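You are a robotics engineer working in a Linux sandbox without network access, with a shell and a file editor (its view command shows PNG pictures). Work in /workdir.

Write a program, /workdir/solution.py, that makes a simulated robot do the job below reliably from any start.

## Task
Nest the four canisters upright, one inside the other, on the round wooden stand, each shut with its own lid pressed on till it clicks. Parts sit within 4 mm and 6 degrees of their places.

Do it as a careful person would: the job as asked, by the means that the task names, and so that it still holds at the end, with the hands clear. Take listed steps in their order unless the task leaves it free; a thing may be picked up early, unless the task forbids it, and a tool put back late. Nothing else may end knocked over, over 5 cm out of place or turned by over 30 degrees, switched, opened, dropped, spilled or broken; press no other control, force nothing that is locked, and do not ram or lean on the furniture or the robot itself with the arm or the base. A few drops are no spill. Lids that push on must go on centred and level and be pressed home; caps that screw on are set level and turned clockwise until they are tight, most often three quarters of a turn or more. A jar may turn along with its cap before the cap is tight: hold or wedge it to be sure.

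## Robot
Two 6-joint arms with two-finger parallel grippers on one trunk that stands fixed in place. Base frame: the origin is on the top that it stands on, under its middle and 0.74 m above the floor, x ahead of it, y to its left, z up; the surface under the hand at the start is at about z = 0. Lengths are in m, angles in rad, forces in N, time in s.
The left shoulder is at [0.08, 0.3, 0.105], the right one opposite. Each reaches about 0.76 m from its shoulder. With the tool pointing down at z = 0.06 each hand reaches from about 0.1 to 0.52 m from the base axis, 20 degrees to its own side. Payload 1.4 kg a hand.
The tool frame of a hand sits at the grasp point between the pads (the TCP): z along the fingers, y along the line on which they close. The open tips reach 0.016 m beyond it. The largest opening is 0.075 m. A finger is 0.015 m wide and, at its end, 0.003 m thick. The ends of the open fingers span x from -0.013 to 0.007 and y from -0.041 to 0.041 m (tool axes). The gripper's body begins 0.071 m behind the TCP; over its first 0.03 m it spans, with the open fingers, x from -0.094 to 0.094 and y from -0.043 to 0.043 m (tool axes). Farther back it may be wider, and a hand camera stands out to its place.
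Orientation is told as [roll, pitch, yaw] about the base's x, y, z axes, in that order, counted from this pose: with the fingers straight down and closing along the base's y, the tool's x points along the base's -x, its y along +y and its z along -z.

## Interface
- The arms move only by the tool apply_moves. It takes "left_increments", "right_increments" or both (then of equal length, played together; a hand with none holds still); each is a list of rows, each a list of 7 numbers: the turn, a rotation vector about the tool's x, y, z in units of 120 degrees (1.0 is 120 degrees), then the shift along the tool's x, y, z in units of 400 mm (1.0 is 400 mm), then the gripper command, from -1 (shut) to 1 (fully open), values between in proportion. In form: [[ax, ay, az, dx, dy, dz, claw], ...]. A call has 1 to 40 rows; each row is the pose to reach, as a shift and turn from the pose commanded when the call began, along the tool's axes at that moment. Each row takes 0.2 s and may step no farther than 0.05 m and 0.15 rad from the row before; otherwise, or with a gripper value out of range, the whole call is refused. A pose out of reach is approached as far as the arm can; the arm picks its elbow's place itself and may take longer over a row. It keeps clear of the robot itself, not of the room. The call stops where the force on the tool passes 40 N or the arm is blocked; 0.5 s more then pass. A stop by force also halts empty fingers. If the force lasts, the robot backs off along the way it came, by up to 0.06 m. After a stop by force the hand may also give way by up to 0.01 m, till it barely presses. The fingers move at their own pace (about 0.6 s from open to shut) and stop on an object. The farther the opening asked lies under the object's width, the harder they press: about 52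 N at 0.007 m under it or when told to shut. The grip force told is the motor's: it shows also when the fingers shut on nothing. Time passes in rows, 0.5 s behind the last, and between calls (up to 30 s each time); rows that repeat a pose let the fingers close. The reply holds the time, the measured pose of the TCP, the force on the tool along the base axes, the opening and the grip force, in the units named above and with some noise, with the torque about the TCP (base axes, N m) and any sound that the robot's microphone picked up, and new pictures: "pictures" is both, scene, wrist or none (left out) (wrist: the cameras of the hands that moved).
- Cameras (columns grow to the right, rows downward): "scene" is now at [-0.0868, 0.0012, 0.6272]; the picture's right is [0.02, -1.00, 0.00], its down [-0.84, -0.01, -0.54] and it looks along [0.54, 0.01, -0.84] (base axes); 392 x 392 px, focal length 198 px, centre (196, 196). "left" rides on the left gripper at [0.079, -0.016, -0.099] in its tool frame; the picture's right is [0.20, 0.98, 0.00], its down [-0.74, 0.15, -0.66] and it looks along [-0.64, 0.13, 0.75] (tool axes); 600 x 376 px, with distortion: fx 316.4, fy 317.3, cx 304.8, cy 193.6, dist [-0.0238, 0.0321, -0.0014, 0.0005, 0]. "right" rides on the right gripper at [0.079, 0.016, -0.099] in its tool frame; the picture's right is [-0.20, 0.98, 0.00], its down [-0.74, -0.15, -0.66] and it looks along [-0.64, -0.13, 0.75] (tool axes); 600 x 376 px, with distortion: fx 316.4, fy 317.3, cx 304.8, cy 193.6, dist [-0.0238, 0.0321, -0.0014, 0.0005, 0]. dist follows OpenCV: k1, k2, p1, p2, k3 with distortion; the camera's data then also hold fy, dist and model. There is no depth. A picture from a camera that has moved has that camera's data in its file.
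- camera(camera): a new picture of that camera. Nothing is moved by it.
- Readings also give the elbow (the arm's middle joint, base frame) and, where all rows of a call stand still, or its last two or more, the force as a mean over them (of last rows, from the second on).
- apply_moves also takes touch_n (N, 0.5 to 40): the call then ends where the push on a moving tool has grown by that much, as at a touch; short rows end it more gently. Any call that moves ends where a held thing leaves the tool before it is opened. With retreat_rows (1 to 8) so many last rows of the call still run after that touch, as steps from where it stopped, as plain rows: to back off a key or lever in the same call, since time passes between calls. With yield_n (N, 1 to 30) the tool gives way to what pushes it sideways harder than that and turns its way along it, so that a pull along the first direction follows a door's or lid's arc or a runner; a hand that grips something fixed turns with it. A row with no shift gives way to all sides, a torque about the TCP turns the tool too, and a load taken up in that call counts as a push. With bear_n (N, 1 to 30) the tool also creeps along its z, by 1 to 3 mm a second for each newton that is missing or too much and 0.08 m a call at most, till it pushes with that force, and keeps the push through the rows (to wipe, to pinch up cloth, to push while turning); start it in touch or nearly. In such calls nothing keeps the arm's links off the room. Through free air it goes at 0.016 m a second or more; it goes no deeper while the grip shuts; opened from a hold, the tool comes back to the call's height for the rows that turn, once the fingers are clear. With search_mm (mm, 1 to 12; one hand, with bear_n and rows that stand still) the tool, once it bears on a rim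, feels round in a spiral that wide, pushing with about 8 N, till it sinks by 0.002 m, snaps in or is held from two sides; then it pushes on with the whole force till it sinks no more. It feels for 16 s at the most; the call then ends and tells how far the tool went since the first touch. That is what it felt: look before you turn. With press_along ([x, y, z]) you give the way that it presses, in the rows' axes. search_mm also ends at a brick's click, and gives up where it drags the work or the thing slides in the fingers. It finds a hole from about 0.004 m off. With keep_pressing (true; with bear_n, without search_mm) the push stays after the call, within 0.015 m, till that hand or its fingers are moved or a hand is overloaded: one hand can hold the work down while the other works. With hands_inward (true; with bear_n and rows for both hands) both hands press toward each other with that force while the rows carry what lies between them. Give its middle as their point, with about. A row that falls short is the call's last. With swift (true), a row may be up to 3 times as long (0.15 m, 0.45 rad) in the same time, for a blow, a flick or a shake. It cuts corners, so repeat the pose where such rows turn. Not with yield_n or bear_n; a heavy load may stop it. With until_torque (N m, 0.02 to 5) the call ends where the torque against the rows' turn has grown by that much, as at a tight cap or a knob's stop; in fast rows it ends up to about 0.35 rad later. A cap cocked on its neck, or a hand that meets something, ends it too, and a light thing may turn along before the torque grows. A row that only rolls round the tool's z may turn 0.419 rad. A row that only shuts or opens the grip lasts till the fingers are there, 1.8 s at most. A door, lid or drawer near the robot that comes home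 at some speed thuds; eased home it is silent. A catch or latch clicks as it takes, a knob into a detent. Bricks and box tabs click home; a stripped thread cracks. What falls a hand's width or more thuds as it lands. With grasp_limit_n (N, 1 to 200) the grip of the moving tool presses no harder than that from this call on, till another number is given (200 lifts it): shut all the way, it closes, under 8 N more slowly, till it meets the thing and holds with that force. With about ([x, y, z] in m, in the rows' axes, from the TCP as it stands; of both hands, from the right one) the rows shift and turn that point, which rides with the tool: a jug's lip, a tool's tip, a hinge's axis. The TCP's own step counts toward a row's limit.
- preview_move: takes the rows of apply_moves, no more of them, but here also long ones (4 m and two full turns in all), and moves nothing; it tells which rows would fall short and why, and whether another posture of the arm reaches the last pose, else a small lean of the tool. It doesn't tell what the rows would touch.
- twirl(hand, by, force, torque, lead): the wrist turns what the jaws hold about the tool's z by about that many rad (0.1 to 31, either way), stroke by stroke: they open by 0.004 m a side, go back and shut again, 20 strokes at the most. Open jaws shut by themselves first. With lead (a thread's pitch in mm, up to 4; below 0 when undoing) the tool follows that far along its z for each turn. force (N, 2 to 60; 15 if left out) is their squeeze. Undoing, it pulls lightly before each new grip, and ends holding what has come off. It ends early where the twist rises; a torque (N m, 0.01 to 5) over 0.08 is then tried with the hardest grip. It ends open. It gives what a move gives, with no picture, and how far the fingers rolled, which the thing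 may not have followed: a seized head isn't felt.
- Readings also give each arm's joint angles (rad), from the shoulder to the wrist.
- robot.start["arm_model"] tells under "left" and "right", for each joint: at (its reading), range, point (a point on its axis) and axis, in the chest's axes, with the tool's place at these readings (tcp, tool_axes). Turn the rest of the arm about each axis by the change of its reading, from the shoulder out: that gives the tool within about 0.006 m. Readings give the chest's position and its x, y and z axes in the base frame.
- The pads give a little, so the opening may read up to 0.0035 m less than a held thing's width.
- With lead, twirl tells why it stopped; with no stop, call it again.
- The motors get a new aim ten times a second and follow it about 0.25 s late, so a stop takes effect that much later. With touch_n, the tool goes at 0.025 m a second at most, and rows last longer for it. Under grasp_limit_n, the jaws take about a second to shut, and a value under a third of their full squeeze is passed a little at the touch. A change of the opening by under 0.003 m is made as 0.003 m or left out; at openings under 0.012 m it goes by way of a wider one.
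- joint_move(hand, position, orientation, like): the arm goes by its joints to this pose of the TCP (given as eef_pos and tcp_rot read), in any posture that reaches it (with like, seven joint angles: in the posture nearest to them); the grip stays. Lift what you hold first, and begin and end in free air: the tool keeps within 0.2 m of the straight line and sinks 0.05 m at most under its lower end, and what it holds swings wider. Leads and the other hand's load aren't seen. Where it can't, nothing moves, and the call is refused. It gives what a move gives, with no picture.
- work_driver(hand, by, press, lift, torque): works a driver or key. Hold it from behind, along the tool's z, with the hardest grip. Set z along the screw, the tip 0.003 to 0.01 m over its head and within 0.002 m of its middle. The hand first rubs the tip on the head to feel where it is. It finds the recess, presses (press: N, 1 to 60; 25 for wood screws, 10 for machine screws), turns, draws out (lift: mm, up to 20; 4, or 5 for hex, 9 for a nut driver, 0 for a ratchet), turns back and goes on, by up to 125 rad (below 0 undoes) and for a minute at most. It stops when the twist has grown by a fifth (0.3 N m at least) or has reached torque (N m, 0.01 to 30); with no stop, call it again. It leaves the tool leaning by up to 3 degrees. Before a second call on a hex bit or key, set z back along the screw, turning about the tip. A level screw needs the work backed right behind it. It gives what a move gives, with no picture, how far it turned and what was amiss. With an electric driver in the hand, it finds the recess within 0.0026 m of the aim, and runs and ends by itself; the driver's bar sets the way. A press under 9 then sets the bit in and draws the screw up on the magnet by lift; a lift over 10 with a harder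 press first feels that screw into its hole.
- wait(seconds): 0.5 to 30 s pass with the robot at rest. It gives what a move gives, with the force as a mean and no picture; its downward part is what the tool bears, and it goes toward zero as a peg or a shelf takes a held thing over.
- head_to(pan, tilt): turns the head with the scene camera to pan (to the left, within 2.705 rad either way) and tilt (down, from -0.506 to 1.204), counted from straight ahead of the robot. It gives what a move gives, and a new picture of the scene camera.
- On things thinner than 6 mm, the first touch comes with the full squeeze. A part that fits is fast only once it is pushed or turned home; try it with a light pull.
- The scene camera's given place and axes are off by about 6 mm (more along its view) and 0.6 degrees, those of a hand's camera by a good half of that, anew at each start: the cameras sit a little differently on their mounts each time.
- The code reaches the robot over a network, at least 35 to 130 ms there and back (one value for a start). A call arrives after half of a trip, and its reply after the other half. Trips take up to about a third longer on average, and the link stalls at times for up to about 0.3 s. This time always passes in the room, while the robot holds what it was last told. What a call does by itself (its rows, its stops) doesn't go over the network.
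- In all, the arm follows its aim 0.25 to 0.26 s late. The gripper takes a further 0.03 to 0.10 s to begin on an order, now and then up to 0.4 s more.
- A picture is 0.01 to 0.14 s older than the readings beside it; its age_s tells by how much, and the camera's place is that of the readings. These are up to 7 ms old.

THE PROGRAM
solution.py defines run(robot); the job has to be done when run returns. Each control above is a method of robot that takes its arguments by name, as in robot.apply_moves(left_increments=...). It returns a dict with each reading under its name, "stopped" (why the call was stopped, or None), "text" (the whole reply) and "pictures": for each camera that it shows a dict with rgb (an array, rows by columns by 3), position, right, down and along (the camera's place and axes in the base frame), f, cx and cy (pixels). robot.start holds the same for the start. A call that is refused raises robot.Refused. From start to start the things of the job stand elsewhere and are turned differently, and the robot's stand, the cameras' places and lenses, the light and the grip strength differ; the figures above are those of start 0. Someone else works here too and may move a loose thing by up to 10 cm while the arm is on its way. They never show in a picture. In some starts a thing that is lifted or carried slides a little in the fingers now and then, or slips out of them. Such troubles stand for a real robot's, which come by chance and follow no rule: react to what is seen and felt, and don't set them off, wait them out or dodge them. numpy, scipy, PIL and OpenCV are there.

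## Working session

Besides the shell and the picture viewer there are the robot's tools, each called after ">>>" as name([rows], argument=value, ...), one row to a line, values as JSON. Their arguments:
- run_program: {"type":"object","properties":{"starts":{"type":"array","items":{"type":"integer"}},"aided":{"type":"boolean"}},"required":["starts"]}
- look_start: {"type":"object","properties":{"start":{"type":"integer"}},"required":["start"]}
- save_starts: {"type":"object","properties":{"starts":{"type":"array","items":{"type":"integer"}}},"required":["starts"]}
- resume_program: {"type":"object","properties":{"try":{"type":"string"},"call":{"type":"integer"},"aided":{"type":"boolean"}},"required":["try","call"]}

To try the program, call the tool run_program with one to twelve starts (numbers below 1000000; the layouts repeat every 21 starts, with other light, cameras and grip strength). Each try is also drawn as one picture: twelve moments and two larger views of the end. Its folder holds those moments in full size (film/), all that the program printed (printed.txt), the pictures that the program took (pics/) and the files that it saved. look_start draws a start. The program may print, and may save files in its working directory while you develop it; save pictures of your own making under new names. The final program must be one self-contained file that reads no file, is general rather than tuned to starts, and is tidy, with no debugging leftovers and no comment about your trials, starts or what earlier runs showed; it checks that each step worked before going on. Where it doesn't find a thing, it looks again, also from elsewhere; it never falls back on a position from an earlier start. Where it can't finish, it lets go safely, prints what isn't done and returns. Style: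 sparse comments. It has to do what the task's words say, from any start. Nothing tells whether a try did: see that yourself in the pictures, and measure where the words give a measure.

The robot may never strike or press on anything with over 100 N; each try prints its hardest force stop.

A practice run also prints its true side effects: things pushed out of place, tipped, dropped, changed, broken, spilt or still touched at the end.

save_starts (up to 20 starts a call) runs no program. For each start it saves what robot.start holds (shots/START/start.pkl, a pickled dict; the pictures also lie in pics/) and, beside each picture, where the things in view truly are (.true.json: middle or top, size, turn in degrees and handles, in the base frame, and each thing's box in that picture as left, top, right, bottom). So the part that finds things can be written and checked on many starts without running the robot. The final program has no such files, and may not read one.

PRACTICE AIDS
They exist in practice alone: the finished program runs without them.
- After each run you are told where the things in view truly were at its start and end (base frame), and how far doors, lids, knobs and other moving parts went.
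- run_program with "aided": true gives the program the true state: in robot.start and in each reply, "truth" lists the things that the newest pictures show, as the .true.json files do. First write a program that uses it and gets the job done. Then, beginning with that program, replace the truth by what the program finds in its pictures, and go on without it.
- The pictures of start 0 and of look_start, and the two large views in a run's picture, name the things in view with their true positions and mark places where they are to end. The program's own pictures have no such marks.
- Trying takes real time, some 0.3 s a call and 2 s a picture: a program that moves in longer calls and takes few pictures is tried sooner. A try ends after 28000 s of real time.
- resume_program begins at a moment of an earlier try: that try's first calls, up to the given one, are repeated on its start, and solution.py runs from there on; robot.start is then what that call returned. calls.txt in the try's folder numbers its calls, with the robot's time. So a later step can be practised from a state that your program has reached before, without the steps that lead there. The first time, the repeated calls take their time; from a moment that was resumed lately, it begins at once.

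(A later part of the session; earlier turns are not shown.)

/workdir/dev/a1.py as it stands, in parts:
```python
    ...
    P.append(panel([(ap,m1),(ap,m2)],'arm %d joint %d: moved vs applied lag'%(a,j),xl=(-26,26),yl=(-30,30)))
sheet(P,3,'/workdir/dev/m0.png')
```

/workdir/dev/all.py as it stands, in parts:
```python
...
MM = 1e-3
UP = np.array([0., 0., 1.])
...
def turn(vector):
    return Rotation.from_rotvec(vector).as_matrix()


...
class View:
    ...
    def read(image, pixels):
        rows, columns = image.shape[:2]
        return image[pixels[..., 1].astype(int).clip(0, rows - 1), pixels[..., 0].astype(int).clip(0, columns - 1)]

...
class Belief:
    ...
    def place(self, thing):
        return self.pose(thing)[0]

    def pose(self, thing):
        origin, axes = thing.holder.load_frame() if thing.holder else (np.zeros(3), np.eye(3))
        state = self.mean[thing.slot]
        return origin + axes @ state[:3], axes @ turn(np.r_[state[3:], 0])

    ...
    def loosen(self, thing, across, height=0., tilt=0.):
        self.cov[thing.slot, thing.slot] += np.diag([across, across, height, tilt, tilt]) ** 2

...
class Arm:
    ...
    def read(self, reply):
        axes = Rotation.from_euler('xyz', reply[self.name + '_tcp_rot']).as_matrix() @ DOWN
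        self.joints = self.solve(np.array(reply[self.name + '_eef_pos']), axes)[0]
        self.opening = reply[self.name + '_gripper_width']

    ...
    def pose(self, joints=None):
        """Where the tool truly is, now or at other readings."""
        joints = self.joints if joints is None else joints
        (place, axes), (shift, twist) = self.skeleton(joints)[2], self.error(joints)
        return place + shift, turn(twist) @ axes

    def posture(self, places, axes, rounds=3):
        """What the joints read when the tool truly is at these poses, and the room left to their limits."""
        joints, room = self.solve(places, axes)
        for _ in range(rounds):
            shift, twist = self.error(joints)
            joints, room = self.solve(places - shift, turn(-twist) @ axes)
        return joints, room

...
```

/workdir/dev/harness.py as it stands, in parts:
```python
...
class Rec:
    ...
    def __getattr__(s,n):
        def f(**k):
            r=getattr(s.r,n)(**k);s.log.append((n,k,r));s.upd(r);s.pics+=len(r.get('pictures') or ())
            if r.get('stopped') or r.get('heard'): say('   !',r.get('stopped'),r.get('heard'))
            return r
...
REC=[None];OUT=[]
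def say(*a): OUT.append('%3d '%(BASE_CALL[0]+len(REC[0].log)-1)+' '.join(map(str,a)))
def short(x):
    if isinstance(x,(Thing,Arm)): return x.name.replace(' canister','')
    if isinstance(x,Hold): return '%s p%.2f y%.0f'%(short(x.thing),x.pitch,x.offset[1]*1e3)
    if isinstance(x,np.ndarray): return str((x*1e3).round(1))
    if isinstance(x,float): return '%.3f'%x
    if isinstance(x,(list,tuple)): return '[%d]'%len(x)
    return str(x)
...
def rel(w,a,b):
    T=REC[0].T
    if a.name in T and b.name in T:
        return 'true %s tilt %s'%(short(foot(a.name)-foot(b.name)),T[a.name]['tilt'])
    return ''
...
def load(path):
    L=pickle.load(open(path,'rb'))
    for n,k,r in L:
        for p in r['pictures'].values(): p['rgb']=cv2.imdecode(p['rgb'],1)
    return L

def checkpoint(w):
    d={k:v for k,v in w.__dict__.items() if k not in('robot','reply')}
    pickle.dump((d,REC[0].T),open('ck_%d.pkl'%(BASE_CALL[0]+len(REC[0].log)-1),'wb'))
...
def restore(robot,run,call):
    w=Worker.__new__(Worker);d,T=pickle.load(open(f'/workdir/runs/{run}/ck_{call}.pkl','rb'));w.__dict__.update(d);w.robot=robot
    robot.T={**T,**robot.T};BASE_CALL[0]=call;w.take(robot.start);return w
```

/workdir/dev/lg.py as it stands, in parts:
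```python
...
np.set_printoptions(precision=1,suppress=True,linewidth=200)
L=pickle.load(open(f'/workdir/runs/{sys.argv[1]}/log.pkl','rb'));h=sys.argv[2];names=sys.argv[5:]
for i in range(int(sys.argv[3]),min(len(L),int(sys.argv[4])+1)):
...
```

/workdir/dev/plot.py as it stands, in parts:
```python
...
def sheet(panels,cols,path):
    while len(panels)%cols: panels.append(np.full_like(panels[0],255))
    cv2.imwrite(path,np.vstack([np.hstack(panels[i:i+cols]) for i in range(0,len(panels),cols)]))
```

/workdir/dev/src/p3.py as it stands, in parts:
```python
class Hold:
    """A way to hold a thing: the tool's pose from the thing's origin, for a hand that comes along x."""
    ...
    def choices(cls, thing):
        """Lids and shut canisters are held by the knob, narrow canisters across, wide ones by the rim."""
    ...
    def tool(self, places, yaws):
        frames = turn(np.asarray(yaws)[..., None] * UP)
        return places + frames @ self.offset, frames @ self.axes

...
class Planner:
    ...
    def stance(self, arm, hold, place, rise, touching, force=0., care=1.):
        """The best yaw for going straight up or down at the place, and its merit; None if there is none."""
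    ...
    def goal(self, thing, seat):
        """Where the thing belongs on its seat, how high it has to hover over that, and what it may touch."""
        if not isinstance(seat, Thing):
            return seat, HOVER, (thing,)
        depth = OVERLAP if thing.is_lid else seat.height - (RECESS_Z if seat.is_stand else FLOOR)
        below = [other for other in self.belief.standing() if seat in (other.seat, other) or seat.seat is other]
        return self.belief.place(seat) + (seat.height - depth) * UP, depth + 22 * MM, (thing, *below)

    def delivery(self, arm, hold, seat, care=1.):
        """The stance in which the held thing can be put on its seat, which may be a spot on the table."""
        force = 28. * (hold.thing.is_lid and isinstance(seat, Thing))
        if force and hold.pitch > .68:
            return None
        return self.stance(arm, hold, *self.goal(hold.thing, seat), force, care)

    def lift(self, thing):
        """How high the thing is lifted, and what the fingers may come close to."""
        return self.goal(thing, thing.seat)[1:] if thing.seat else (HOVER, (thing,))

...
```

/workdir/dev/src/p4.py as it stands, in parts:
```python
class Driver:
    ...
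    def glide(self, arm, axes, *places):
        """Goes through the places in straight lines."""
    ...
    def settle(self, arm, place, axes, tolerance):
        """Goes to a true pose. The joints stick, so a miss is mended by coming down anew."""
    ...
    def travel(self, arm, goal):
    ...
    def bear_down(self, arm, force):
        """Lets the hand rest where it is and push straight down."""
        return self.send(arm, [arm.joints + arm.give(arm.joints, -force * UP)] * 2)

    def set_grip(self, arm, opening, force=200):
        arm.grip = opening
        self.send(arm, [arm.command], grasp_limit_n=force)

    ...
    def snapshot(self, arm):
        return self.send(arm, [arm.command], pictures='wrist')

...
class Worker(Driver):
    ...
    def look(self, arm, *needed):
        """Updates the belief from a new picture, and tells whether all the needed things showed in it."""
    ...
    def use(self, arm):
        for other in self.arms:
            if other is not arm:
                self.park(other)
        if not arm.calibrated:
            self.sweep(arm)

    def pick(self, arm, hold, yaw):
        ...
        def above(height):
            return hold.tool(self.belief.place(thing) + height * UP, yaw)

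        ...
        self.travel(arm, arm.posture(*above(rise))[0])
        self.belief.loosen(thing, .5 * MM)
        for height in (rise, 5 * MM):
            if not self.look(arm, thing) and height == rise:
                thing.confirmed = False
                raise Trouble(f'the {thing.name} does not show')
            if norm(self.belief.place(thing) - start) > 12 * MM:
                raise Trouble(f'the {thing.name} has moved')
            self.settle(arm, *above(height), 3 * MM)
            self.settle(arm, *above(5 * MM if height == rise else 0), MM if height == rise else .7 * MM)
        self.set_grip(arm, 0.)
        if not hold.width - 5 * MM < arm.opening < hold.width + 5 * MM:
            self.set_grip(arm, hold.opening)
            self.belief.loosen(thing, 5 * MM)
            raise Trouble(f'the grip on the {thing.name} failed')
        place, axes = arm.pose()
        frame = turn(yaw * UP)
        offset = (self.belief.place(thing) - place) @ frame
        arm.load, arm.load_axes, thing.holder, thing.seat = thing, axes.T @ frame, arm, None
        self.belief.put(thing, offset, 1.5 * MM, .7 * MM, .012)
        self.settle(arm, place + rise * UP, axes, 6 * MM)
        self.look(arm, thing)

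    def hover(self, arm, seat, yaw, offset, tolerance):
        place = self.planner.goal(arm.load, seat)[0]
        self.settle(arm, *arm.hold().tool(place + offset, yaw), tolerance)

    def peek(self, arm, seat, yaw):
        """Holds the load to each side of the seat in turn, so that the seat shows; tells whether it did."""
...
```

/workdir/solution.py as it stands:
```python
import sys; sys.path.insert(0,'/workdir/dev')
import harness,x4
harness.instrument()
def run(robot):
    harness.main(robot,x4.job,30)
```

```bash
cd /workdir/dev; cat > pics.py <<'EOF'
"""pics.py RUN x0,y0,x1,y1 scale cols idx... : crops of logged wrist pictures (idx = index in this run's log)"""
from harness import *
from plot import sheet
L=load(f'/workdir/runs/{sys.argv[1]}/log.pkl');x0,y0,x1,y1=map(int,sys.argv[2].split(','));s=float(sys.argv[3]);P=[]
base=int(os.environ.get('BASE',0))
for i in map(int,sys.argv[5:]):
    for c,p in L[i-base][2]['pictures'].items():
        im=cv2.resize(p['rgb'][y0:y1,x0:x1,::-1],None,fx=s,fy=s,interpolation=cv2.INTER_CUBIC).copy();cv2.putText(im,str(i),(4,14),0,.5,(0,0,255));P.append(im)
sheet(P,int(sys.argv[4]),'/workdir/dev/m0.png')
EOF
cat ../runs/015_start17/notes.txt | head -30; BASE=55 python pics.py 015_start17 180,60,460,300 1.3 3 62 65 68 71 74 94
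```

```text
 55 park left
 58     see tin+65/91/4.8
 62     see tin+55/83/0.8
 65 => tiny lid 6 w 22.0 8.4 [0.417, -0.646, 0.014] [0.068, 0.068, 0.028] 0 yaw -37
 68 => tiny lid 15 w 21.7 10.4 [0.417, -0.646, 0.014] [0.068, 0.068, 0.028] 0 yaw -37
 71 => tiny lid 30 w 20.6 28.2 [0.417, -0.646, 0.014] [0.068, 0.068, 0.028] 0 yaw -37
 74 => tiny lid 200 w 20.3 53.7 [0.417, -0.646, 0.014] [0.068, 0.068, 0.028] 0 yaw -37
 76 park left
 79     see lar+71/91/1.5 sta+53/20/0.7 tin+61/86/1.3
 82     see lar+69/91/1.0 tin+62/85/0.9
 85 => large lid 6 w 22.9 8.6 [0.299, -0.451, 0.014] [0.164, 0.164, 0.028] 0 yaw -1
 88 => large lid 15 w 22.6 14.7 [0.299, -0.451, 0.014] [0.164, 0.164, 0.028] 0 yaw -1
 91 => large lid 30 w 22.6 26.5 [0.299, -0.45, 0.014] [0.164, 0.164, 0.028] 0 yaw -1
 94 => large lid 200 w 22.6 53.0 [0.299, -0.45, 0.014] [0.164, 0.164, 0.028] 0 yaw -1
 96 park right
103     see tea+50/83/3.7
106 Traceback drive:993 < glide:1006 < settle:1011 < to_grasp:6 < job:11 < main:81 Trouble('the hand is held up')
106 calls 52 pics 13 real 78 cpu 1
```

View /workdir/dev/m0.png

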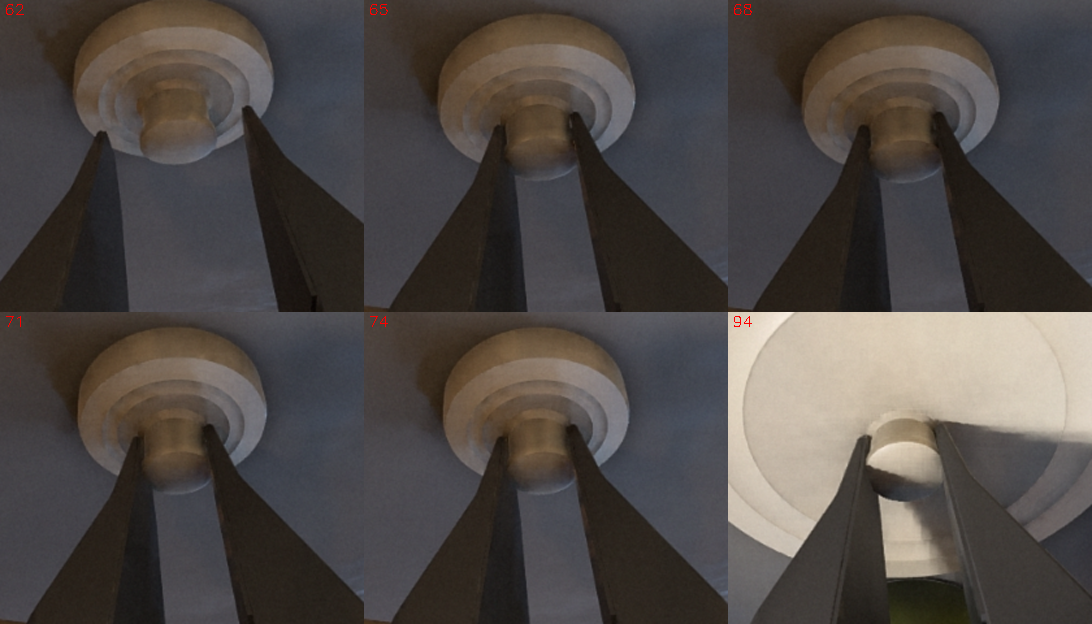

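```bash
cd /workdir/dev; python - <<'EOF'
p=open('src/p4.py').read()
p=p.replace("self.set_grip(arm, 0.)\n","self.set_grip(arm, 0., 10 + 12 * thing.weight)\n")
p=p.replace("""        self.settle(arm, place + rise * UP, axes, 6 * MM)
        self.look(arm, thing)
""","""        self.glide(arm, axes, place + rise * UP)
        self.look(arm, thing)
""")
p=p.replace("""            self.settle(arm, *above(height), 3 * MM)
            self.settle(arm, *above(5 * MM if height == rise else 0), MM if height == rise else .7 * MM)
""","""            self.settle(arm, *above(5 * MM if height == rise else 0), 2 * MM if height == rise else MM)
""")
open('src/p4.py','w').write(p)
EOF
cat > x5.py <<'EOF'
from harness import *
def approach(w,arm,thing,seat,pitch=None):
    opts=[h for h in Hold.choices(thing) if pitch is None or abs(h.pitch-pitch)<.03]
    for hold in opts:
        st=w.planner.stance(arm,hold,w.belief.place(thing),*w.planner.lift(thing))
        if st and w.planner.delivery(arm,hold,seat): break
    w.use(arm);w.pick(arm,hold,st[0])
    yaw=w.planner.delivery(arm,arm.hold(),seat,.3)[0];goal,rise,_=w.planner.goal(thing,seat)
    w.travel(arm,arm.posture(*arm.hold().tool(goal+rise*UP,yaw))[0]);w.peek(arm,seat,yaw);w.hover(arm,seat,yaw,rise*UP,2*MM)
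    return yaw
def state(w,arm,seat,yaw):
    t=arm.load;g=w.planner.goal(t,seat)[0];p,A=w.belief.pose(t);F=turn(yaw*UP)
    return '%s tilt %s'%(short((p-g)@F),short((A[:,2]@F)[:2]))
def job(robot):
    w=restore(robot,'014_start17',55);L,R=w.arms;T=w.things;arm=R
    lid,can=T['small lid'],T['coffee canister']
    yaw=approach(w,arm,lid,can);checkpoint(w);F=turn(yaw*UP)
    for d in ([0,0],[1.5,0],[-1.5,0],[0,1.5],[0,-1.5],[3,0],[-3,0],[0,3],[0,-3],[5,0],[0,5]):
        off=F@np.r_[d,0]*MM
        w.hover(arm,can,yaw,off+13*MM*UP,.6*MM);s0=state(w,arm,can,yaw)
        p,A=arm.hold().tool(w.planner.goal(lid,can)[0]+off-2*MM*UP,yaw);w.glide(arm,A,p);s1=state(w,arm,can,yaw)
        w.bear_down(arm,3.);s2=state(w,arm,can,yaw);w.snapshot(arm)
        say('=>',d,s0,'|',s1,'|',s2,'|',rel(w,lid,can),REC[0].T[can.name]['centre'])
        w.bear_down(arm,0.);w.hover(arm,can,yaw,25*MM*UP,3*MM);w.belief.loosen(can,1*MM);w.belief.loosen(lid,.5*MM,.5*MM,.01);w.look(arm,lid,can)
EOF
sed -i 's/x4/x5/g' ../solution.py
```

```text
(no output)
```

>>> resume_program(try="014_start17", call=55, aided=true)

```text
start 17: the program ran to its end; ended at 377 s after 131 calls; force stops 0; side effects: nest coffee lid is still touched; picture: runs/016_start17/film.png
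truly, at the start (base frame, m): wooden stand middle [0.375, -0.25, 0.011], turned -90.0 degrees; flour canister middle [0.518, 0.015, 0.062], turned 178.0 degrees; sugar canister middle [0.587, -0.308, 0.048], turned -117.0 degrees; coffee canister middle [0.438, -0.473, 0.035], turned -96.0 degrees; tea canister middle [0.429, 0.157, 0.021], turned 152.0 degrees; large canister lid middle [0.299, -0.451, 0.014], turned -180.0 degrees; medium canister lid middle [0.158, -0.158, 0.014], turned -163.0 degrees; small canister lid middle [0.154, 0.06, 0.014], turned 80.0 degrees; tiny canister lid middle [0.416, -0.647, 0.014], turned 54.0 degrees
truly, at the end (base frame, m): wooden stand middle [0.375, -0.25, 0.011], turned -90.0 degrees; flour canister middle [0.518, 0.015, 0.062], turned 178.0 degrees; sugar canister middle [0.587, -0.308, 0.048], turned -117.0 degrees; coffee canister middle [0.434, -0.473, 0.035], turned -93.0 degrees; tea canister middle [0.429, 0.157, 0.021], turned 152.0 degrees; large canister lid middle [0.299, -0.451, 0.014], turned -180.0 degrees; medium canister lid middle [0.158, -0.158, 0.014], turned -163.0 degrees; small canister lid middle [0.44, -0.471, 0.104], turned 65.0 degrees
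 81 => [0, 0] [-0.5 -0.1 12.4] tilt [ 4.8 -2.3] | [-1.2 -0.6  2.5] tilt [ 2.3 10.6] | [-1.7 -0.3  1. ] tilt [0.3 7.5] | true [ 1.  1. 62.] tilt 1 [0.439, -0.473, 0.035]
 90 => [1.5, 0] [ 1.5 -0.3 13.3] tilt [-2.1  0.4] | [-0.9  0.1  1.4] tilt [17.3  2.2] | [-1.2  0.5  0.7] tilt [17.3  2.2] | true [ 1.  0. 62.] tilt 0 [0.439, -0.472, 0.035]
101 => [-1.5, 0] [-1.1  0.5 12.3] tilt [ 1.8 -4.6] | [-1.6 -0.6  2.1] tilt [2.6 0.4] | [-1.  -0.   1.2] tilt [-0.3  2.3] | true [ 0.  0. 62.] tilt 1 [0.44, -0.472, 0.035]
111 => [0, 1.5] [ 0.   1.2 13.8] tilt [ 3.8 -0.4] | [-0.8  0.8  2. ] tilt [8.7 6.7] | [-0.6  1.5  1.7] tilt [7.8 4.7] | true [ 1.  0. 61.] tilt 1 [0.438, -0.472, 0.035]
122 => [0, -1.5] [-0.  -2.  11.4] tilt [ 4.  -1.3] | [-0.6 -1.5  3.4] tilt [4.9 4.5] | [-0.3 -0.6  2.3] tilt [-0.1  4.4] | true [ 0.  1. 61.] tilt 2 [0.44, -0.474, 0.035]
133 => [3, 0] [ 3.3  0.6 13.2] tilt [ 0.9 -1.8] | [ 1.7 -1.6  3.6] tilt [ 7.6 10.8] | [ 2.3 -1.1  3.3] tilt [7.7 7. ] | true [ 2.  3. 59.] tilt 5 [0.44, -0.474, 0.035]
142 => [-3, 0] [-3.1 -0.3 11.8] tilt [ 2.2 -4.6] | [-2.6 -0.8  3. ] tilt [-4.3 12.4] | [-1.3 -0.1  2.2] tilt [-7.2  8.4] | true [ 0.  1. 61.] tilt 2 [0.439, -0.474, 0.035]
153 => [0, 3] [ 0.6  2.4 13.6] tilt [-0.9  2.5] | [-1.4  2.2  2.5] tilt [ 6.  11.1] | [-1.1  2.9  1.8] tilt [4.1 7.2] | true [ 0.  0. 61.] tilt 1 [0.437, -0.471, 0.035]
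164 => [0, -3] [-0.2 -2.8 10.7] tilt [ 1.4 -5.2] | [-0.2 -4.2  8.5] tilt [-5.  17.6] | [-0.3 -3.6  8. ] tilt [-6.  13.7] | true [ 5. -3. 68.] tilt 0 [0.437, -0.471, 0.035]
175 => [5, 0] [ 5.1  0.8 11.9] tilt [ 5.3 -2.2] | [1.3 1.6 5.8] tilt [20.1  4.7] | [1.9 2.2 5.9] tilt [19.1  2.8] | true [ 4.  4. 58.] tilt 6 [0.434, -0.473, 0.035]
183 => [0, 5] [ 0.2  5.1 11.7] tilt [ 0.6 -4.4] | [-0.5  4.   5.2] tilt [1.4 8.9] | [0.6 4.9 4.6] tilt [-0.5  6. ] | true [ 2.  4. 61.] tilt 5 [0.434, -0.473, 0.035]
186 calls 132 pics 27 real 227 cpu 5
```

```bash
cd /workdir/dev && wc -l src/*.py && cat src/p1.py
```

```text
  492 src/p1.py
  223 src/p2.py
  230 src/p3.py
  398 src/p4.py
 1343 total
"""Nests four lidded canisters on the wooden stand, working from the inside out.

The head camera finds things roughly. The hand cameras fit their outlines, and one Kalman filter
learns from these fits both where the things are and how far the arms' readings are off.
"""
import cv2
import numpy as np
from scipy.sparse.csgraph import dijkstra
from scipy.spatial import ConvexHull
from scipy.spatial.transform import Rotation

MM = 1e-3
UP = np.array([0., 0., 1.])
DOWN = np.diag([-1., 1., -1.])

# name: colour, radius, height, weight in N
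THINGS = {
    'stand': ('wood', 98 * MM, 22 * MM, 0.),
    'flour canister': ('yellow', 78 * MM, 123 * MM, 1.5),
    'sugar canister': ('orange', 62 * MM, 96 * MM, 1.),
    'coffee canister': ('green', 46 * MM, 69 * MM, .5),
    'tea canister': ('brown', 30 * MM, 42 * MM, .2),
    'large lid': ('cream', 82 * MM, 28 * MM, .6),
    'medium lid': ('cream', 66 * MM, 28 * MM, .4),
    'small lid': ('cream', 50 * MM, 28 * MM, .25),
    'tiny lid': ('cream', 34 * MM, 28 * MM, .1),
}
STEPS = [('tiny lid', 'tea canister'), ('tea canister', 'coffee canister'), ('small lid', 'coffee canister'),
         ('coffee canister', 'sugar canister'), ('medium lid', 'sugar canister'), ('flour canister', 'stand'),
         ('sugar canister', 'flour canister'), ('large lid', 'flour canister')]
WALL, FLOOR = 2 * MM, 4 * MM
SKIRT, OVERLAP, KNOB_R = 12 * MM, 8 * MM, 11 * MM
RECESS_R, RECESS_Z = 80 * MM, 12 * MM
# Where rounded edges show in pictures (mm wider, mm higher), their weight, and whether they are convex
EDGES = {'lid': (-.6, -.55, 1, 1), 'skirt': (.25, .6, .2, 1), 'knob': (1.5, -.5, .2, 1), 'rim': (-.75, -.1, .6, 1),
         'mouth': (.05, .5, .6, -1), 'stand': (-.9, -1.65, 1, 1), 'recess': (.45, .3, .6, -1), 'foot': (-1, 1, 0, 1)}

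# The left arm; the right one is its mirror image.
BASE = np.array([.06, .3, 0.])
SHOULDER_R, SHOULDER_Z = .02, .105
UPPER_ARM, FOREARM, FOREARM_BEND, WRIST_LINK = .264, .25224, .2402, .074
WRIST = np.array([-.044, 0., -.1662])
JOINT_LOW = np.array([-2.2, -1.3, .27, -1.52, .06, -2.03])
JOINT_HIGH = np.array([2.2, 2., 3.03, 1.52, 3.08, 2.03])
STIFFNESS = np.array([80., 80., 80., 10., 10., 10.])
LEVERS = np.array([.45, .45, .35, .25, .17, .1])
BLOCKED = np.array([.04, .05, .05, .09, .09, .09])
FULL_OPENING = 75 * MM
ROOMY, TIGHT = 28 * MM, 10 * MM
HOVER, HOP = 40 * MM, 8 * MM
# Cross-sections of a finger: z, near x, far x, thickness
FINGER = np.array([[15.3, 6, -7.3, 2.5], [-11.5, 6.2, -26.4, 7.3], [-52, 6.3, -55, 24], [-62, 6.3, -62, 24]]) * MM
CAMERA_AT = np.array([79., -16.3, -98.6]) * MM
CAMERA_TURN = np.array([-.5998, -.4883, 1.304])
# Expected size of the errors: base shift and tilt, joint offsets and gains, flex, link lengths and
# twists, tool shift and turn, focal length and picture centre
ERROR_SPREAD = np.r_[.008, .004, .003, [.02] * 3, [.03] * 5, [.008] * 6, [.003] * 3, [.004] * 2, [.005] * 3,
                     [.001] * 3, [.008] * 3, .005, 3., 3.]


class Trouble(Exception):
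    """A step did not go as planned."""


def turn(vector):
    return Rotation.from_rotvec(vector).as_matrix()


def turn_of(matrix):
    return Rotation.from_matrix(matrix).as_rotvec()


def norm(vectors):
    return np.linalg.norm(vectors, axis=-1)


def ramp(value, low, high):
    return np.clip((value - low) / (high - low), 0, 1)


def ring(radius, z, angles):
    return np.stack([radius * np.cos(angles), radius * np.sin(angles), z + 0 * angles], -1)


def around(count):
    return np.arange(count) * 2 * np.pi / count


def eased(steps):
    """Fractions of a way that starts and ends gently, and is about that many steps long."""
    count = int(1.5 * steps) + 1
    return (1 - np.cos(np.pi * np.arange(1, count + 1) / count)) / 2


class Thing:
    """A stand, canister or lid. Its origin is the middle of its underside."""

    def __init__(self, name, first):
        self.name = name
        self.colour, self.radius, self.height, self.weight = THINGS[name]
        self.is_lid, self.is_stand = self.colour == 'cream', self.colour == 'wood'
        self.slot = slice(first, first + 5)
        self.lid = self.holder = self.seat = None
        self.found = self.confirmed = self.is_full = False
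        self.not_at = []

    @property
    def has_knob(self):
        return self.is_lid or self.lid is not None

    @property
    def lid_z(self):
        return 0. if self.is_lid else self.height - OVERLAP

    @property
    def top(self):
        return self.lid_z + self.lid.height if self.lid else self.height

    @property
    def width(self):
        return (self.lid or self).radius

    def solids(self):
        """Hollow cylinders: inner radius, outer radius, bottom, top."""
        r, h, z = self.radius, self.height, self.lid_z
        if self.is_stand:
            return [(RECESS_R, r, 0, h), (-1, r, 0, RECESS_Z)]
        solids = [] if self.is_lid else [(r - WALL, r, 0, h), (-1, r, 0, FLOOR)]
        if self.has_knob:
            solids += [(-1, self.width, z, z + SKIRT), (-1, KNOB_R, z + SKIRT, self.top)]
        return solids

    def drums(self):
        """The parts that make up the silhouette: colour, radius, bottom, top."""
        drums = [] if self.is_lid else [(self.colour, self.radius, 0, self.lid_z if self.lid else self.height)]
        if self.has_knob:
            drums.append(('cream', self.width - .2 * MM, self.lid_z, self.lid_z + SKIRT))
        return drums

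    def edges(self, eye):
        """Edge points as seen from eye: place, tangent, weight, whether convex, silhouette colour."""
        groups = []

        def add_ring(radius, z, edge, near='', far=''):
            wider, higher, weight, convex = EDGES[edge]
            angles = around(int(np.clip(radius / MM * 1.3, 20, 84)))
            points = ring(radius + wider * MM, z + higher * MM, angles)
            groups.append((points, ring(1, 0, angles + np.pi / 2), 0 * angles + weight, 0 * angles + convex,
                           np.where(points[:, :2] @ eye[:2] > radius ** 2, near, far)))

        if self.has_knob:
            add_ring(self.width, self.lid_z + SKIRT, 'lid', 'cream', 'cream')
            add_ring(self.width, self.lid_z, 'skirt')
            add_ring(KNOB_R, self.top, 'knob')
        elif self.is_stand:
            add_ring(self.radius, self.height, 'stand', far=self.colour)
            add_ring(RECESS_R, self.height, 'recess')
        else:
            add_ring(self.radius, self.height, 'rim', far=self.colour)
            add_ring(self.radius - WALL, self.height, 'mouth')
        if not self.is_lid:
            add_ring(self.radius, 0, 'foot', near=self.colour)
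            z = np.arange(6 * MM, self.height - OVERLAP, 6 * MM)
            for sign in (-1, 1):
                angle = np.arctan2(eye[1], eye[0]) + sign * np.arccos(min(self.radius / norm(eye[:2]), 1))
                groups.append((ring(self.radius - MM, z, angle + 0 * z), np.outer(0 * z + sign, UP), 0 * z, 0 * z + 1,
                               np.full(len(z), self.colour)))
        return [np.concatenate(column) for column in zip(*groups)]

    def hides(self, points, eye):
        """Which of the points lie behind this thing; all in its own frame."""
        rays = eye - points
        rise = np.where(abs(rays[:, 2]) < 1e-9, 1e-9, rays[:, 2])
        nearest = -(points[:, :2] * rays[:, :2]).sum(1) / ((rays[:, :2] ** 2).sum(1) + 1e-12)
        hidden, skin = np.zeros(len(points), bool), (1.8 if self.is_stand else .8) * MM
        for inner, outer, low, high in self.solids():
            ends = np.sort([(low + skin - points[:, 2]) / rise, (high - skin - points[:, 2]) / rise], 0).clip(0, 1)
            steps = np.vstack([ends, nearest.clip(*ends)])
            radii = norm(points[:, :2] + steps[..., None] * rays[:, :2])
            hidden |= (ends[1] > ends[0]) & (radii.min(0) < outer - skin) & (radii.max(0) > inner + skin)
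        return hidden


class View:
    """A picture with its camera."""

    def __init__(self, picture):
        self.picture = picture
        self.eye = np.array(picture['position'], float)
        axes = np.column_stack([picture['right'], picture['down'], picture['along']])
        self.axes = Rotation.from_matrix(axes).as_matrix()
        self.lens = np.zeros(3)
        rgb = np.asarray(picture['rgb'], np.float32)
        self.light = cv2.GaussianBlur(rgb + 25, (0, 0), .45)
        self.blind = np.zeros(rgb.shape[:2], np.uint8)
        tone = np.log(cv2.GaussianBlur(rgb, (0, 0), .7) + 10)
        chroma = tone[..., :2] - tone[..., 1:]
        grey = chroma[(abs(chroma - .04).max(2) < .16) & (tone[..., 1] > 4)]
        chroma -= np.median(grey, 0) if len(grey) > 500 else .05
        red, yellow = chroma[..., 0], chroma[..., 1]
        warm = ramp(1.6 * red - yellow, -.15, .1)
        self.neutral = ramp(norm(chroma), .5, .3)
        self.likeness = {
            'green': ramp(yellow, .1, .35) * ramp(red, .14, .02),
            'yellow': ramp(yellow, .2, .5) * ramp(red, .02, .12) * (1 - warm),
            'orange': ramp(red, .3, .55) * warm,
            'brown': ramp(red - .4 * yellow, .05, .2) * warm * ramp(yellow, .7, .45),
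            'wood': ramp(red - .4 * yellow, .03, .15) * warm * ramp(red, .7, .5),
            'cream': tone[..., 2] / .3,
        }

    def project(self, points):
        c = self.picture
        local = (points - self.eye) @ self.axes
        depth = np.maximum(local[..., 2], 1e-3)
        x, y = (local[..., 0] / depth).clip(-5, 5), (local[..., 1] / depth).clip(-5, 5)
        k1, k2, p1, p2 = c.get('dist', np.zeros(5))[:4]
        square = x * x + y * y
        radial = 1 + np.minimum(square, 2) * (k1 + k2 * np.minimum(square, 2))
        u = c['f'] * (x * radial + 2 * p1 * x * y + p2 * (square + 2 * x * x))
        v = c.get('fy', c['f']) * (y * radial + p1 * (square + 2 * y * y) + 2 * p2 * x * y)
        pixels = np.stack([u, v], -1) * (1 + self.lens[0]) + [c['cx'], c['cy']] + self.lens[1:]
        return np.where(local[..., 2:] > .01, pixels, -1e3)

    def normals(self, points, tangents):
        along = self.project(points + 1e-4 * tangents) - self.project(points)
        return along[..., ::-1] * [-1, 1] / (norm(along)[..., None] + 1e-12)

    def cover(self, mask, points, border):
        """Marks the convex hull of the points in the mask."""
        pixels = self.project(points)
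        pixels = pixels[pixels[:, 0] != -1e3]
        if len(pixels) > 2:
            hull = cv2.convexHull(pixels.round().astype(np.int32))
            cv2.fillConvexPoly(mask, hull, 1)
            cv2.polylines(mask, [hull], True, 1, 2 * border + 1)

    @staticmethod
    def read(image, pixels):
        rows, columns = image.shape[:2]
        return image[pixels[..., 1].astype(int).clip(0, rows - 1), pixels[..., 0].astype(int).clip(0, columns - 1)]

    def sees(self, pixels, blind=None):
        inside = ((pixels > 4) & (pixels < np.array(self.blind.shape[::-1]) - 4)).all(-1)
        return inside & (self.read(self.blind if blind is None else blind, pixels) == 0)

    def contrast(self, colour, inside, outside):
        """How much more the inside pixels look like the colour than the outside ones, from -1 to 1."""
        image = self.likeness[colour]
        step = (self.read(image, inside) - self.read(image, outside)).clip(-1, 1)
        return step * self.read(self.neutral, inside) if colour == 'cream' else step

    def nearest_edges(self, pixels, normals, reach):
        """For each pixel, the offset along its normal to the likeliest edge, and how good that edge is."""
        length = np.ceil(max(3, 2.5 * reach))
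        steps = np.arange(-length - 1, length + 1.01, .5)
        profile = 0
        for aside in (-1.5, 0, 1.5):
            middle = pixels + aside * normals[:, ::-1] * [-1, 1] - .5
            at = (middle[:, None] + steps[:, None] * normals[:, None]).astype(np.float32)
            profile = profile + cv2.remap(self.light, at, None, cv2.INTER_CUBIC, borderMode=cv2.BORDER_REPLICATE)
        slope = (profile[:, 2:] - profile[:, :-2]) / profile.mean(1, keepdims=True)
        grey = slope.mean(2)
        strength = np.sqrt(grey ** 2 + 3 * ((slope - grey[..., None]) ** 2).sum(2))
        before, here, after = strength[:, :-2], strength[:, 1:-1], strength[:, 2:]
        peak = (here >= before) & (here > after) & (here > .015)
        offset = steps[2:-2] + peak * .25 * (before - after) / np.minimum(before - 2 * here + after, -1e-9)
        score = peak * here / (here + .08) * np.exp(-.5 * (offset / reach) ** 2)
        best = np.arange(len(pixels)), score.argmax(1)
        return offset[best], score[best]

    def by_shift(self, points, normals):
        """How many pixels an edge moves along its normal for each metre that its point moves."""
        local = (points - self.eye) @ self.axes
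        inward = -(normals * local[:, :2]).sum(1) / local[:, 2]
        return (np.c_[normals, inward] * self.picture['f'] / local[:, 2:]) @ self.axes.T

    def match(self, drums, places, blind):
        """How well the silhouette of the drums shows at each of the places, from -1 to 1."""
        total = seen = whole = 0
        to_eye = self.eye - places
        heading = np.arctan2(to_eye[:, 1], to_eye[:, 0])[:, None]
        for colour, radius, low, high in drums:
            half = np.arccos(np.minimum(radius / norm(to_eye[:, :2]), 1))[:, None]
            near, far, rise = np.linspace(-1, 1, 9), np.linspace(0, 1, 15), np.array([.33, .67])
            angles = np.hstack([half * near, half + 0 * rise, half + 2 * (np.pi - half) * far, -half + 0 * rise])
            z = low + (high - low) * np.r_[0 * near, rise, 0 * far + 1, rise[::-1]]
            pixels = self.project(places[:, None] + ring(radius, z, heading + angles))
            along = np.roll(pixels, -1, 1) - np.roll(pixels, 1, 1)
            length = norm(along) + 1e-9
            centre = pixels.mean(1, keepdims=True)
            margin = 1.2 + .07 * norm(pixels - centre).mean(1)[:, None, None]
            outward = margin * along[..., ::-1] * [-1, 1] / length[..., None]
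            step = np.minimum(self.contrast(colour, pixels - outward, pixels + outward),
                              self.contrast(colour, .6 * pixels + .4 * centre, pixels + outward) + .2)
            step = 2 * step - 1 if colour == 'cream' else step
            weight = length * (self.sees(pixels + outward, blind) & self.sees(pixels - outward, blind))
            total, seen, whole = total + (weight * step).sum(1), seen + weight.sum(1), whole + length.sum(1)
        return total / np.maximum(seen + .15 * whole + 10, .6 * whole), seen / whole


class Belief:
    """Kalman filter over the arms' errors and the things' poses."""

    def __init__(self):
        count = len(ERROR_SPREAD)
        self.things = {name: Thing(name, 2 * count + 5 * i) for i, name in enumerate(THINGS)}
        self.present = list(self.things.values())
        self.mean = np.zeros(2 * count + 5 * len(THINGS))
        self.cov = np.diag(np.r_[ERROR_SPREAD, ERROR_SPREAD, np.ones(5 * len(THINGS))] ** 2)
        self.random = np.random.default_rng(0)

    def standing(self, *without):
        return [t for t in self.present if t.found and not t.holder and t not in without]

    def place(self, thing):
        return self.pose(thing)[0]

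    def pose(self, thing):
        origin, axes = thing.holder.load_frame() if thing.holder else (np.zeros(3), np.eye(3))
        state = self.mean[thing.slot]
        return origin + axes @ state[:3], axes @ turn(np.r_[state[3:], 0])

    def put(self, thing, place, across, height=.2 * MM, tilt=.002):
        self.mean[thing.slot] = np.r_[place, 0, 0]
        self.cov[thing.slot], self.cov[:, thing.slot] = 0, 0
        self.loosen(thing, across, height, tilt)
        thing.found = True

    def loosen(self, thing, across, height=0., tilt=0.):
        self.cov[thing.slot, thing.slot] += np.diag([across, across, height, tilt, tilt]) ** 2

    def drift(self, arm):
        """Allows for the errors that the arm's model does not follow from one posture to another."""
        index = arm.slot.start + np.r_[0:3, 28:31]
        self.cov[index, index] += np.repeat([.25 * MM, .0007], 3) ** 2

    def unhidden(self, view, points, owner):
        free = np.ones(len(points), bool)
        for thing in self.present:
            if thing.found or thing is owner:
                origin, axes = self.pose(thing)
                free &= ~thing.hides((points - origin) @ axes, (view.eye - origin) @ axes)
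        return free

    def outline(self, thing, view, origin, axes):
        """The thing's edges at the given pose, less those that things hide."""
        points, tangents, *rest = thing.edges((view.eye - origin) @ axes)
        believed, believed_axes = self.pose(thing)
        free = self.unhidden(view, believed + points @ believed_axes.T, thing)
        return [origin + points[free] @ axes.T, tangents[free] @ axes.T] + [column[free] for column in rest]

    def spot(self, thing, view, near=None, reach=0.):
        """Searches the table in a picture; gives the likeliest place and its score."""
        blind = view.blind.copy()
        for other in self.present:
            if other.found and other is not thing:
                origin, axes = self.pose(other)
                for _, radius, low, high in other.drums():
                    shell = np.vstack([ring(radius, z, around(24)) for z in (low, high)])
                    view.cover(blind, origin + shell @ axes.T, 1)
        step = 5 * MM
        if near is None:
            places = np.mgrid[0:.95:step, -1.1:1.1:step, 0:1].reshape(3, -1).T
            places = places[norm(abs(places) - BASE) < .87]
        else:
            places = np.mgrid[-reach:reach:step, -reach:reach:step, 0:1].reshape(3, -1).T + near
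        middles = view.project(places + UP * thing.top / 2)
        likely = view.sees(middles, 0 * blind)
        if not thing.has_knob:
            likely &= view.read(cv2.dilate(view.likeness[thing.colour], np.ones((5, 5))), middles) > .3
        for other in self.standing(thing):
            if other.top > self.place(thing)[2] + MM and abs(self.place(other)[2]) < 2 * MM:
                likely &= norm((places - self.place(other))[:, :2]) > thing.width + other.width - 20 * MM
        for place in thing.not_at:
            likely &= norm(places - place) > 30 * MM
        if not likely.any():
            return np.zeros(3), -1.
        places = places[likely]
        scores = np.concatenate([view.match(thing.drums(), part, blind)[0]
                                 for part in np.array_split(places, len(places) // 4000 + 1)])
        fine = np.mgrid[-3:4, -3:4, 0:1].reshape(3, -1).T * 1.3 * MM
        places = (places[np.argsort(-scores)[:8], None] + fine).reshape(-1, 3)
        scores = view.match(thing.drums(), places, blind)[0]
        return places[scores.argmax()], scores.max()

    def link(self, thing, arm, origin):
        """How the state moves what the camera sees: the thing's shift and tilt, the lens, the edges' bias."""
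        link = np.zeros((10, len(self.mean)))
        if thing.holder:
            axes = thing.holder.load_frame()[1]
            link[:3, thing.slot][:, :3], link[3:5, thing.slot][:, 3:] = axes, axes[:2, :2]
        else:
            link[:5, thing.slot] = np.eye(5)
            shifts, turns = np.split(arm.error_basis(arm.joints), 2)
            link[:3, arm.slot] = -shifts - np.cross(turns.T, origin - arm.pose()[0]).T
            link[3:5, arm.slot] = -turns[:2]
        link[5:8, arm.slot][:, -3:] = np.eye(3)
        return link

    def guess(self, view, outline, origin, prior):
        """The shift and tilt, within the prior, at which the colours fit the silhouette best."""
        points, tangents, _, _, colours = (column[outline[4] != ''] for column in outline)
        normals = view.normals(points, tangents)
        root, stiffness = np.linalg.cholesky(prior[:5, :5]), np.linalg.inv(prior[:5, :5])
        blur = np.sqrt(np.trace(prior[:3, :3])) * view.picture['f'] / norm(view.eye - origin)
        seeds, scale, count = np.zeros((1, 5)), 1.2, 1500
        while len(points) > 5:
            tries = self.random.normal(size=(count, 5)) @ root.T * scale + seeds[np.arange(count) % len(seeds)]
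            tries = np.vstack([seeds, tries])
            tilts = np.c_[tries[:, 3:], 0 * tries[:, 0]]
            pixels = view.project(points + tries[:, None, :3] + np.cross(tilts[:, None], points - origin))
            outward = normals * (1.5 + .2 * scale * blur)
            steps = sum((colours == colour) * view.contrast(colour, pixels - outward, pixels + outward)
                        for colour in np.unique(colours))
            seen = view.sees(pixels)
            score = (steps * seen).sum(1) / (seen.sum(1) + 12) - .008 * (tries @ stiffness * tries).sum(1)
            seeds, scale, count = tries[np.argsort(-score)[:12]], scale * .4, 500
            if scale * blur < 1.5:
                break
        return np.r_[seeds[0], np.zeros(5)]

    def fit(self, thing, view, prior, state):
        """Fits the edges; gives the result, its information and how well the picture bears it out."""
        believed, believed_axes = self.pose(thing)
        stiffness = np.linalg.inv(prior)
        centre = np.array([view.picture['cx'], view.picture['cy']])
        for reach in (3, 2, 1.5, 1, .8, .7, .7):
            origin = believed + state[:3]
            outline = self.outline(thing, view, origin, turn(np.r_[state[3:5], 0]) @ believed_axes)
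            seen = view.sees(view.project(outline[0]))
            points, tangents, weights, convex, colours = (column[seen] for column in outline)
            if weights.sum() < 12:
                return None
            pixels, normals = view.project(points), view.normals(points, tangents)
            by_shift = view.by_shift(points, normals)
            rows = np.c_[by_shift, np.cross(points - origin, by_shift)[:, :2],
                         (normals * (pixels - centre)).sum(1), normals, convex, 1 + 0 * convex]
            pixels = pixels + normals * (rows[:, 5:] @ state[5:])[:, None]
            offsets, scores = view.nearest_edges(pixels, normals, reach)
            weighted = rows.T * weights * scores / (.6 * reach) ** 2
            information, pull = weighted @ rows, weighted @ (offsets + rows @ state)
            state = np.linalg.solve(information + stiffness, pull)
        steps = sum((colours == colour) * view.contrast(colour, pixels - 2.5 * normals, pixels + 2.5 * normals)
                    for colour in np.unique(colours) if colour)
        contrast = np.sum(steps) / ((colours != '').sum() + 4)
        return state, information, pull, (weights * scores).sum() / (weights.sum() + 5), contrast

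    def track(self, thing, view, arm):
        """Updates the belief from one thing in a hand camera's picture.

        Gives True if it was seen, False if it is not where it should be, None if too little of it shows.
        """
        arm.aim(view)
        origin, axes = self.pose(thing)
        outline = self.outline(thing, view, origin, axes)
        seen = view.sees(view.project(outline[0]))
        share = outline[2][seen].sum() / max(outline[2].sum(), .5 * thing.edges(np.ones(3))[2].sum())
        distance = norm(view.eye - origin)
        if share < .25 or outline[2][seen].sum() < 15 or distance > .65:
            return None
        link = self.link(thing, arm, origin)
        noise = np.diag(np.r_[[.1 * MM + distance * 1.3e-3] * 3, .004, .004, 1e-4, .1, .1, .3, .3] ** 2)
        tight = link @ self.cov @ link.T + noise
        loose = tight + np.diag(np.r_[6 * MM, 6 * MM, 1.5 * MM, .01, .01, np.zeros(5)] ** 2)
        starts = np.zeros(10), self.guess(view, outline, origin, loose)
        fits = [fit for fit in (self.fit(thing, view, loose, start) for start in starts) if fit]
        if not fits:
            return None
        state, information, pull, support, contrast = max(fits, key=lambda fit: fit[3] + .3 * fit[4])
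        if support + .15 * max(contrast, 0) < .33 or (contrast < .15 and not thing.confirmed):
            return False if share > .45 else None

        def surprise(prior):
            return (np.linalg.slogdet(np.eye(10) + prior @ information)[1]
                    - pull @ np.linalg.solve(information + np.linalg.inv(prior), pull))

        if surprise(tight) > surprise(loose) + 14:
            if share < .45 or support < .25:
                return None
            self.loosen(thing, 6 * MM, *((3 * MM, .05) if thing.holder else ()))
        noise[:3, :3] += np.eye(3) * (.03 * norm(state[:3])) ** 2
        prior = link @ self.cov @ link.T + noise
        gain = np.linalg.solve(prior, link @ self.cov).T
        posterior = np.linalg.inv(information + np.linalg.inv(prior))
        self.mean += gain @ posterior @ pull
        self.cov -= gain @ (prior - posterior) @ gain.T
        self.cov = (self.cov + self.cov.T) / 2
        thing.confirmed = True
        return True
```

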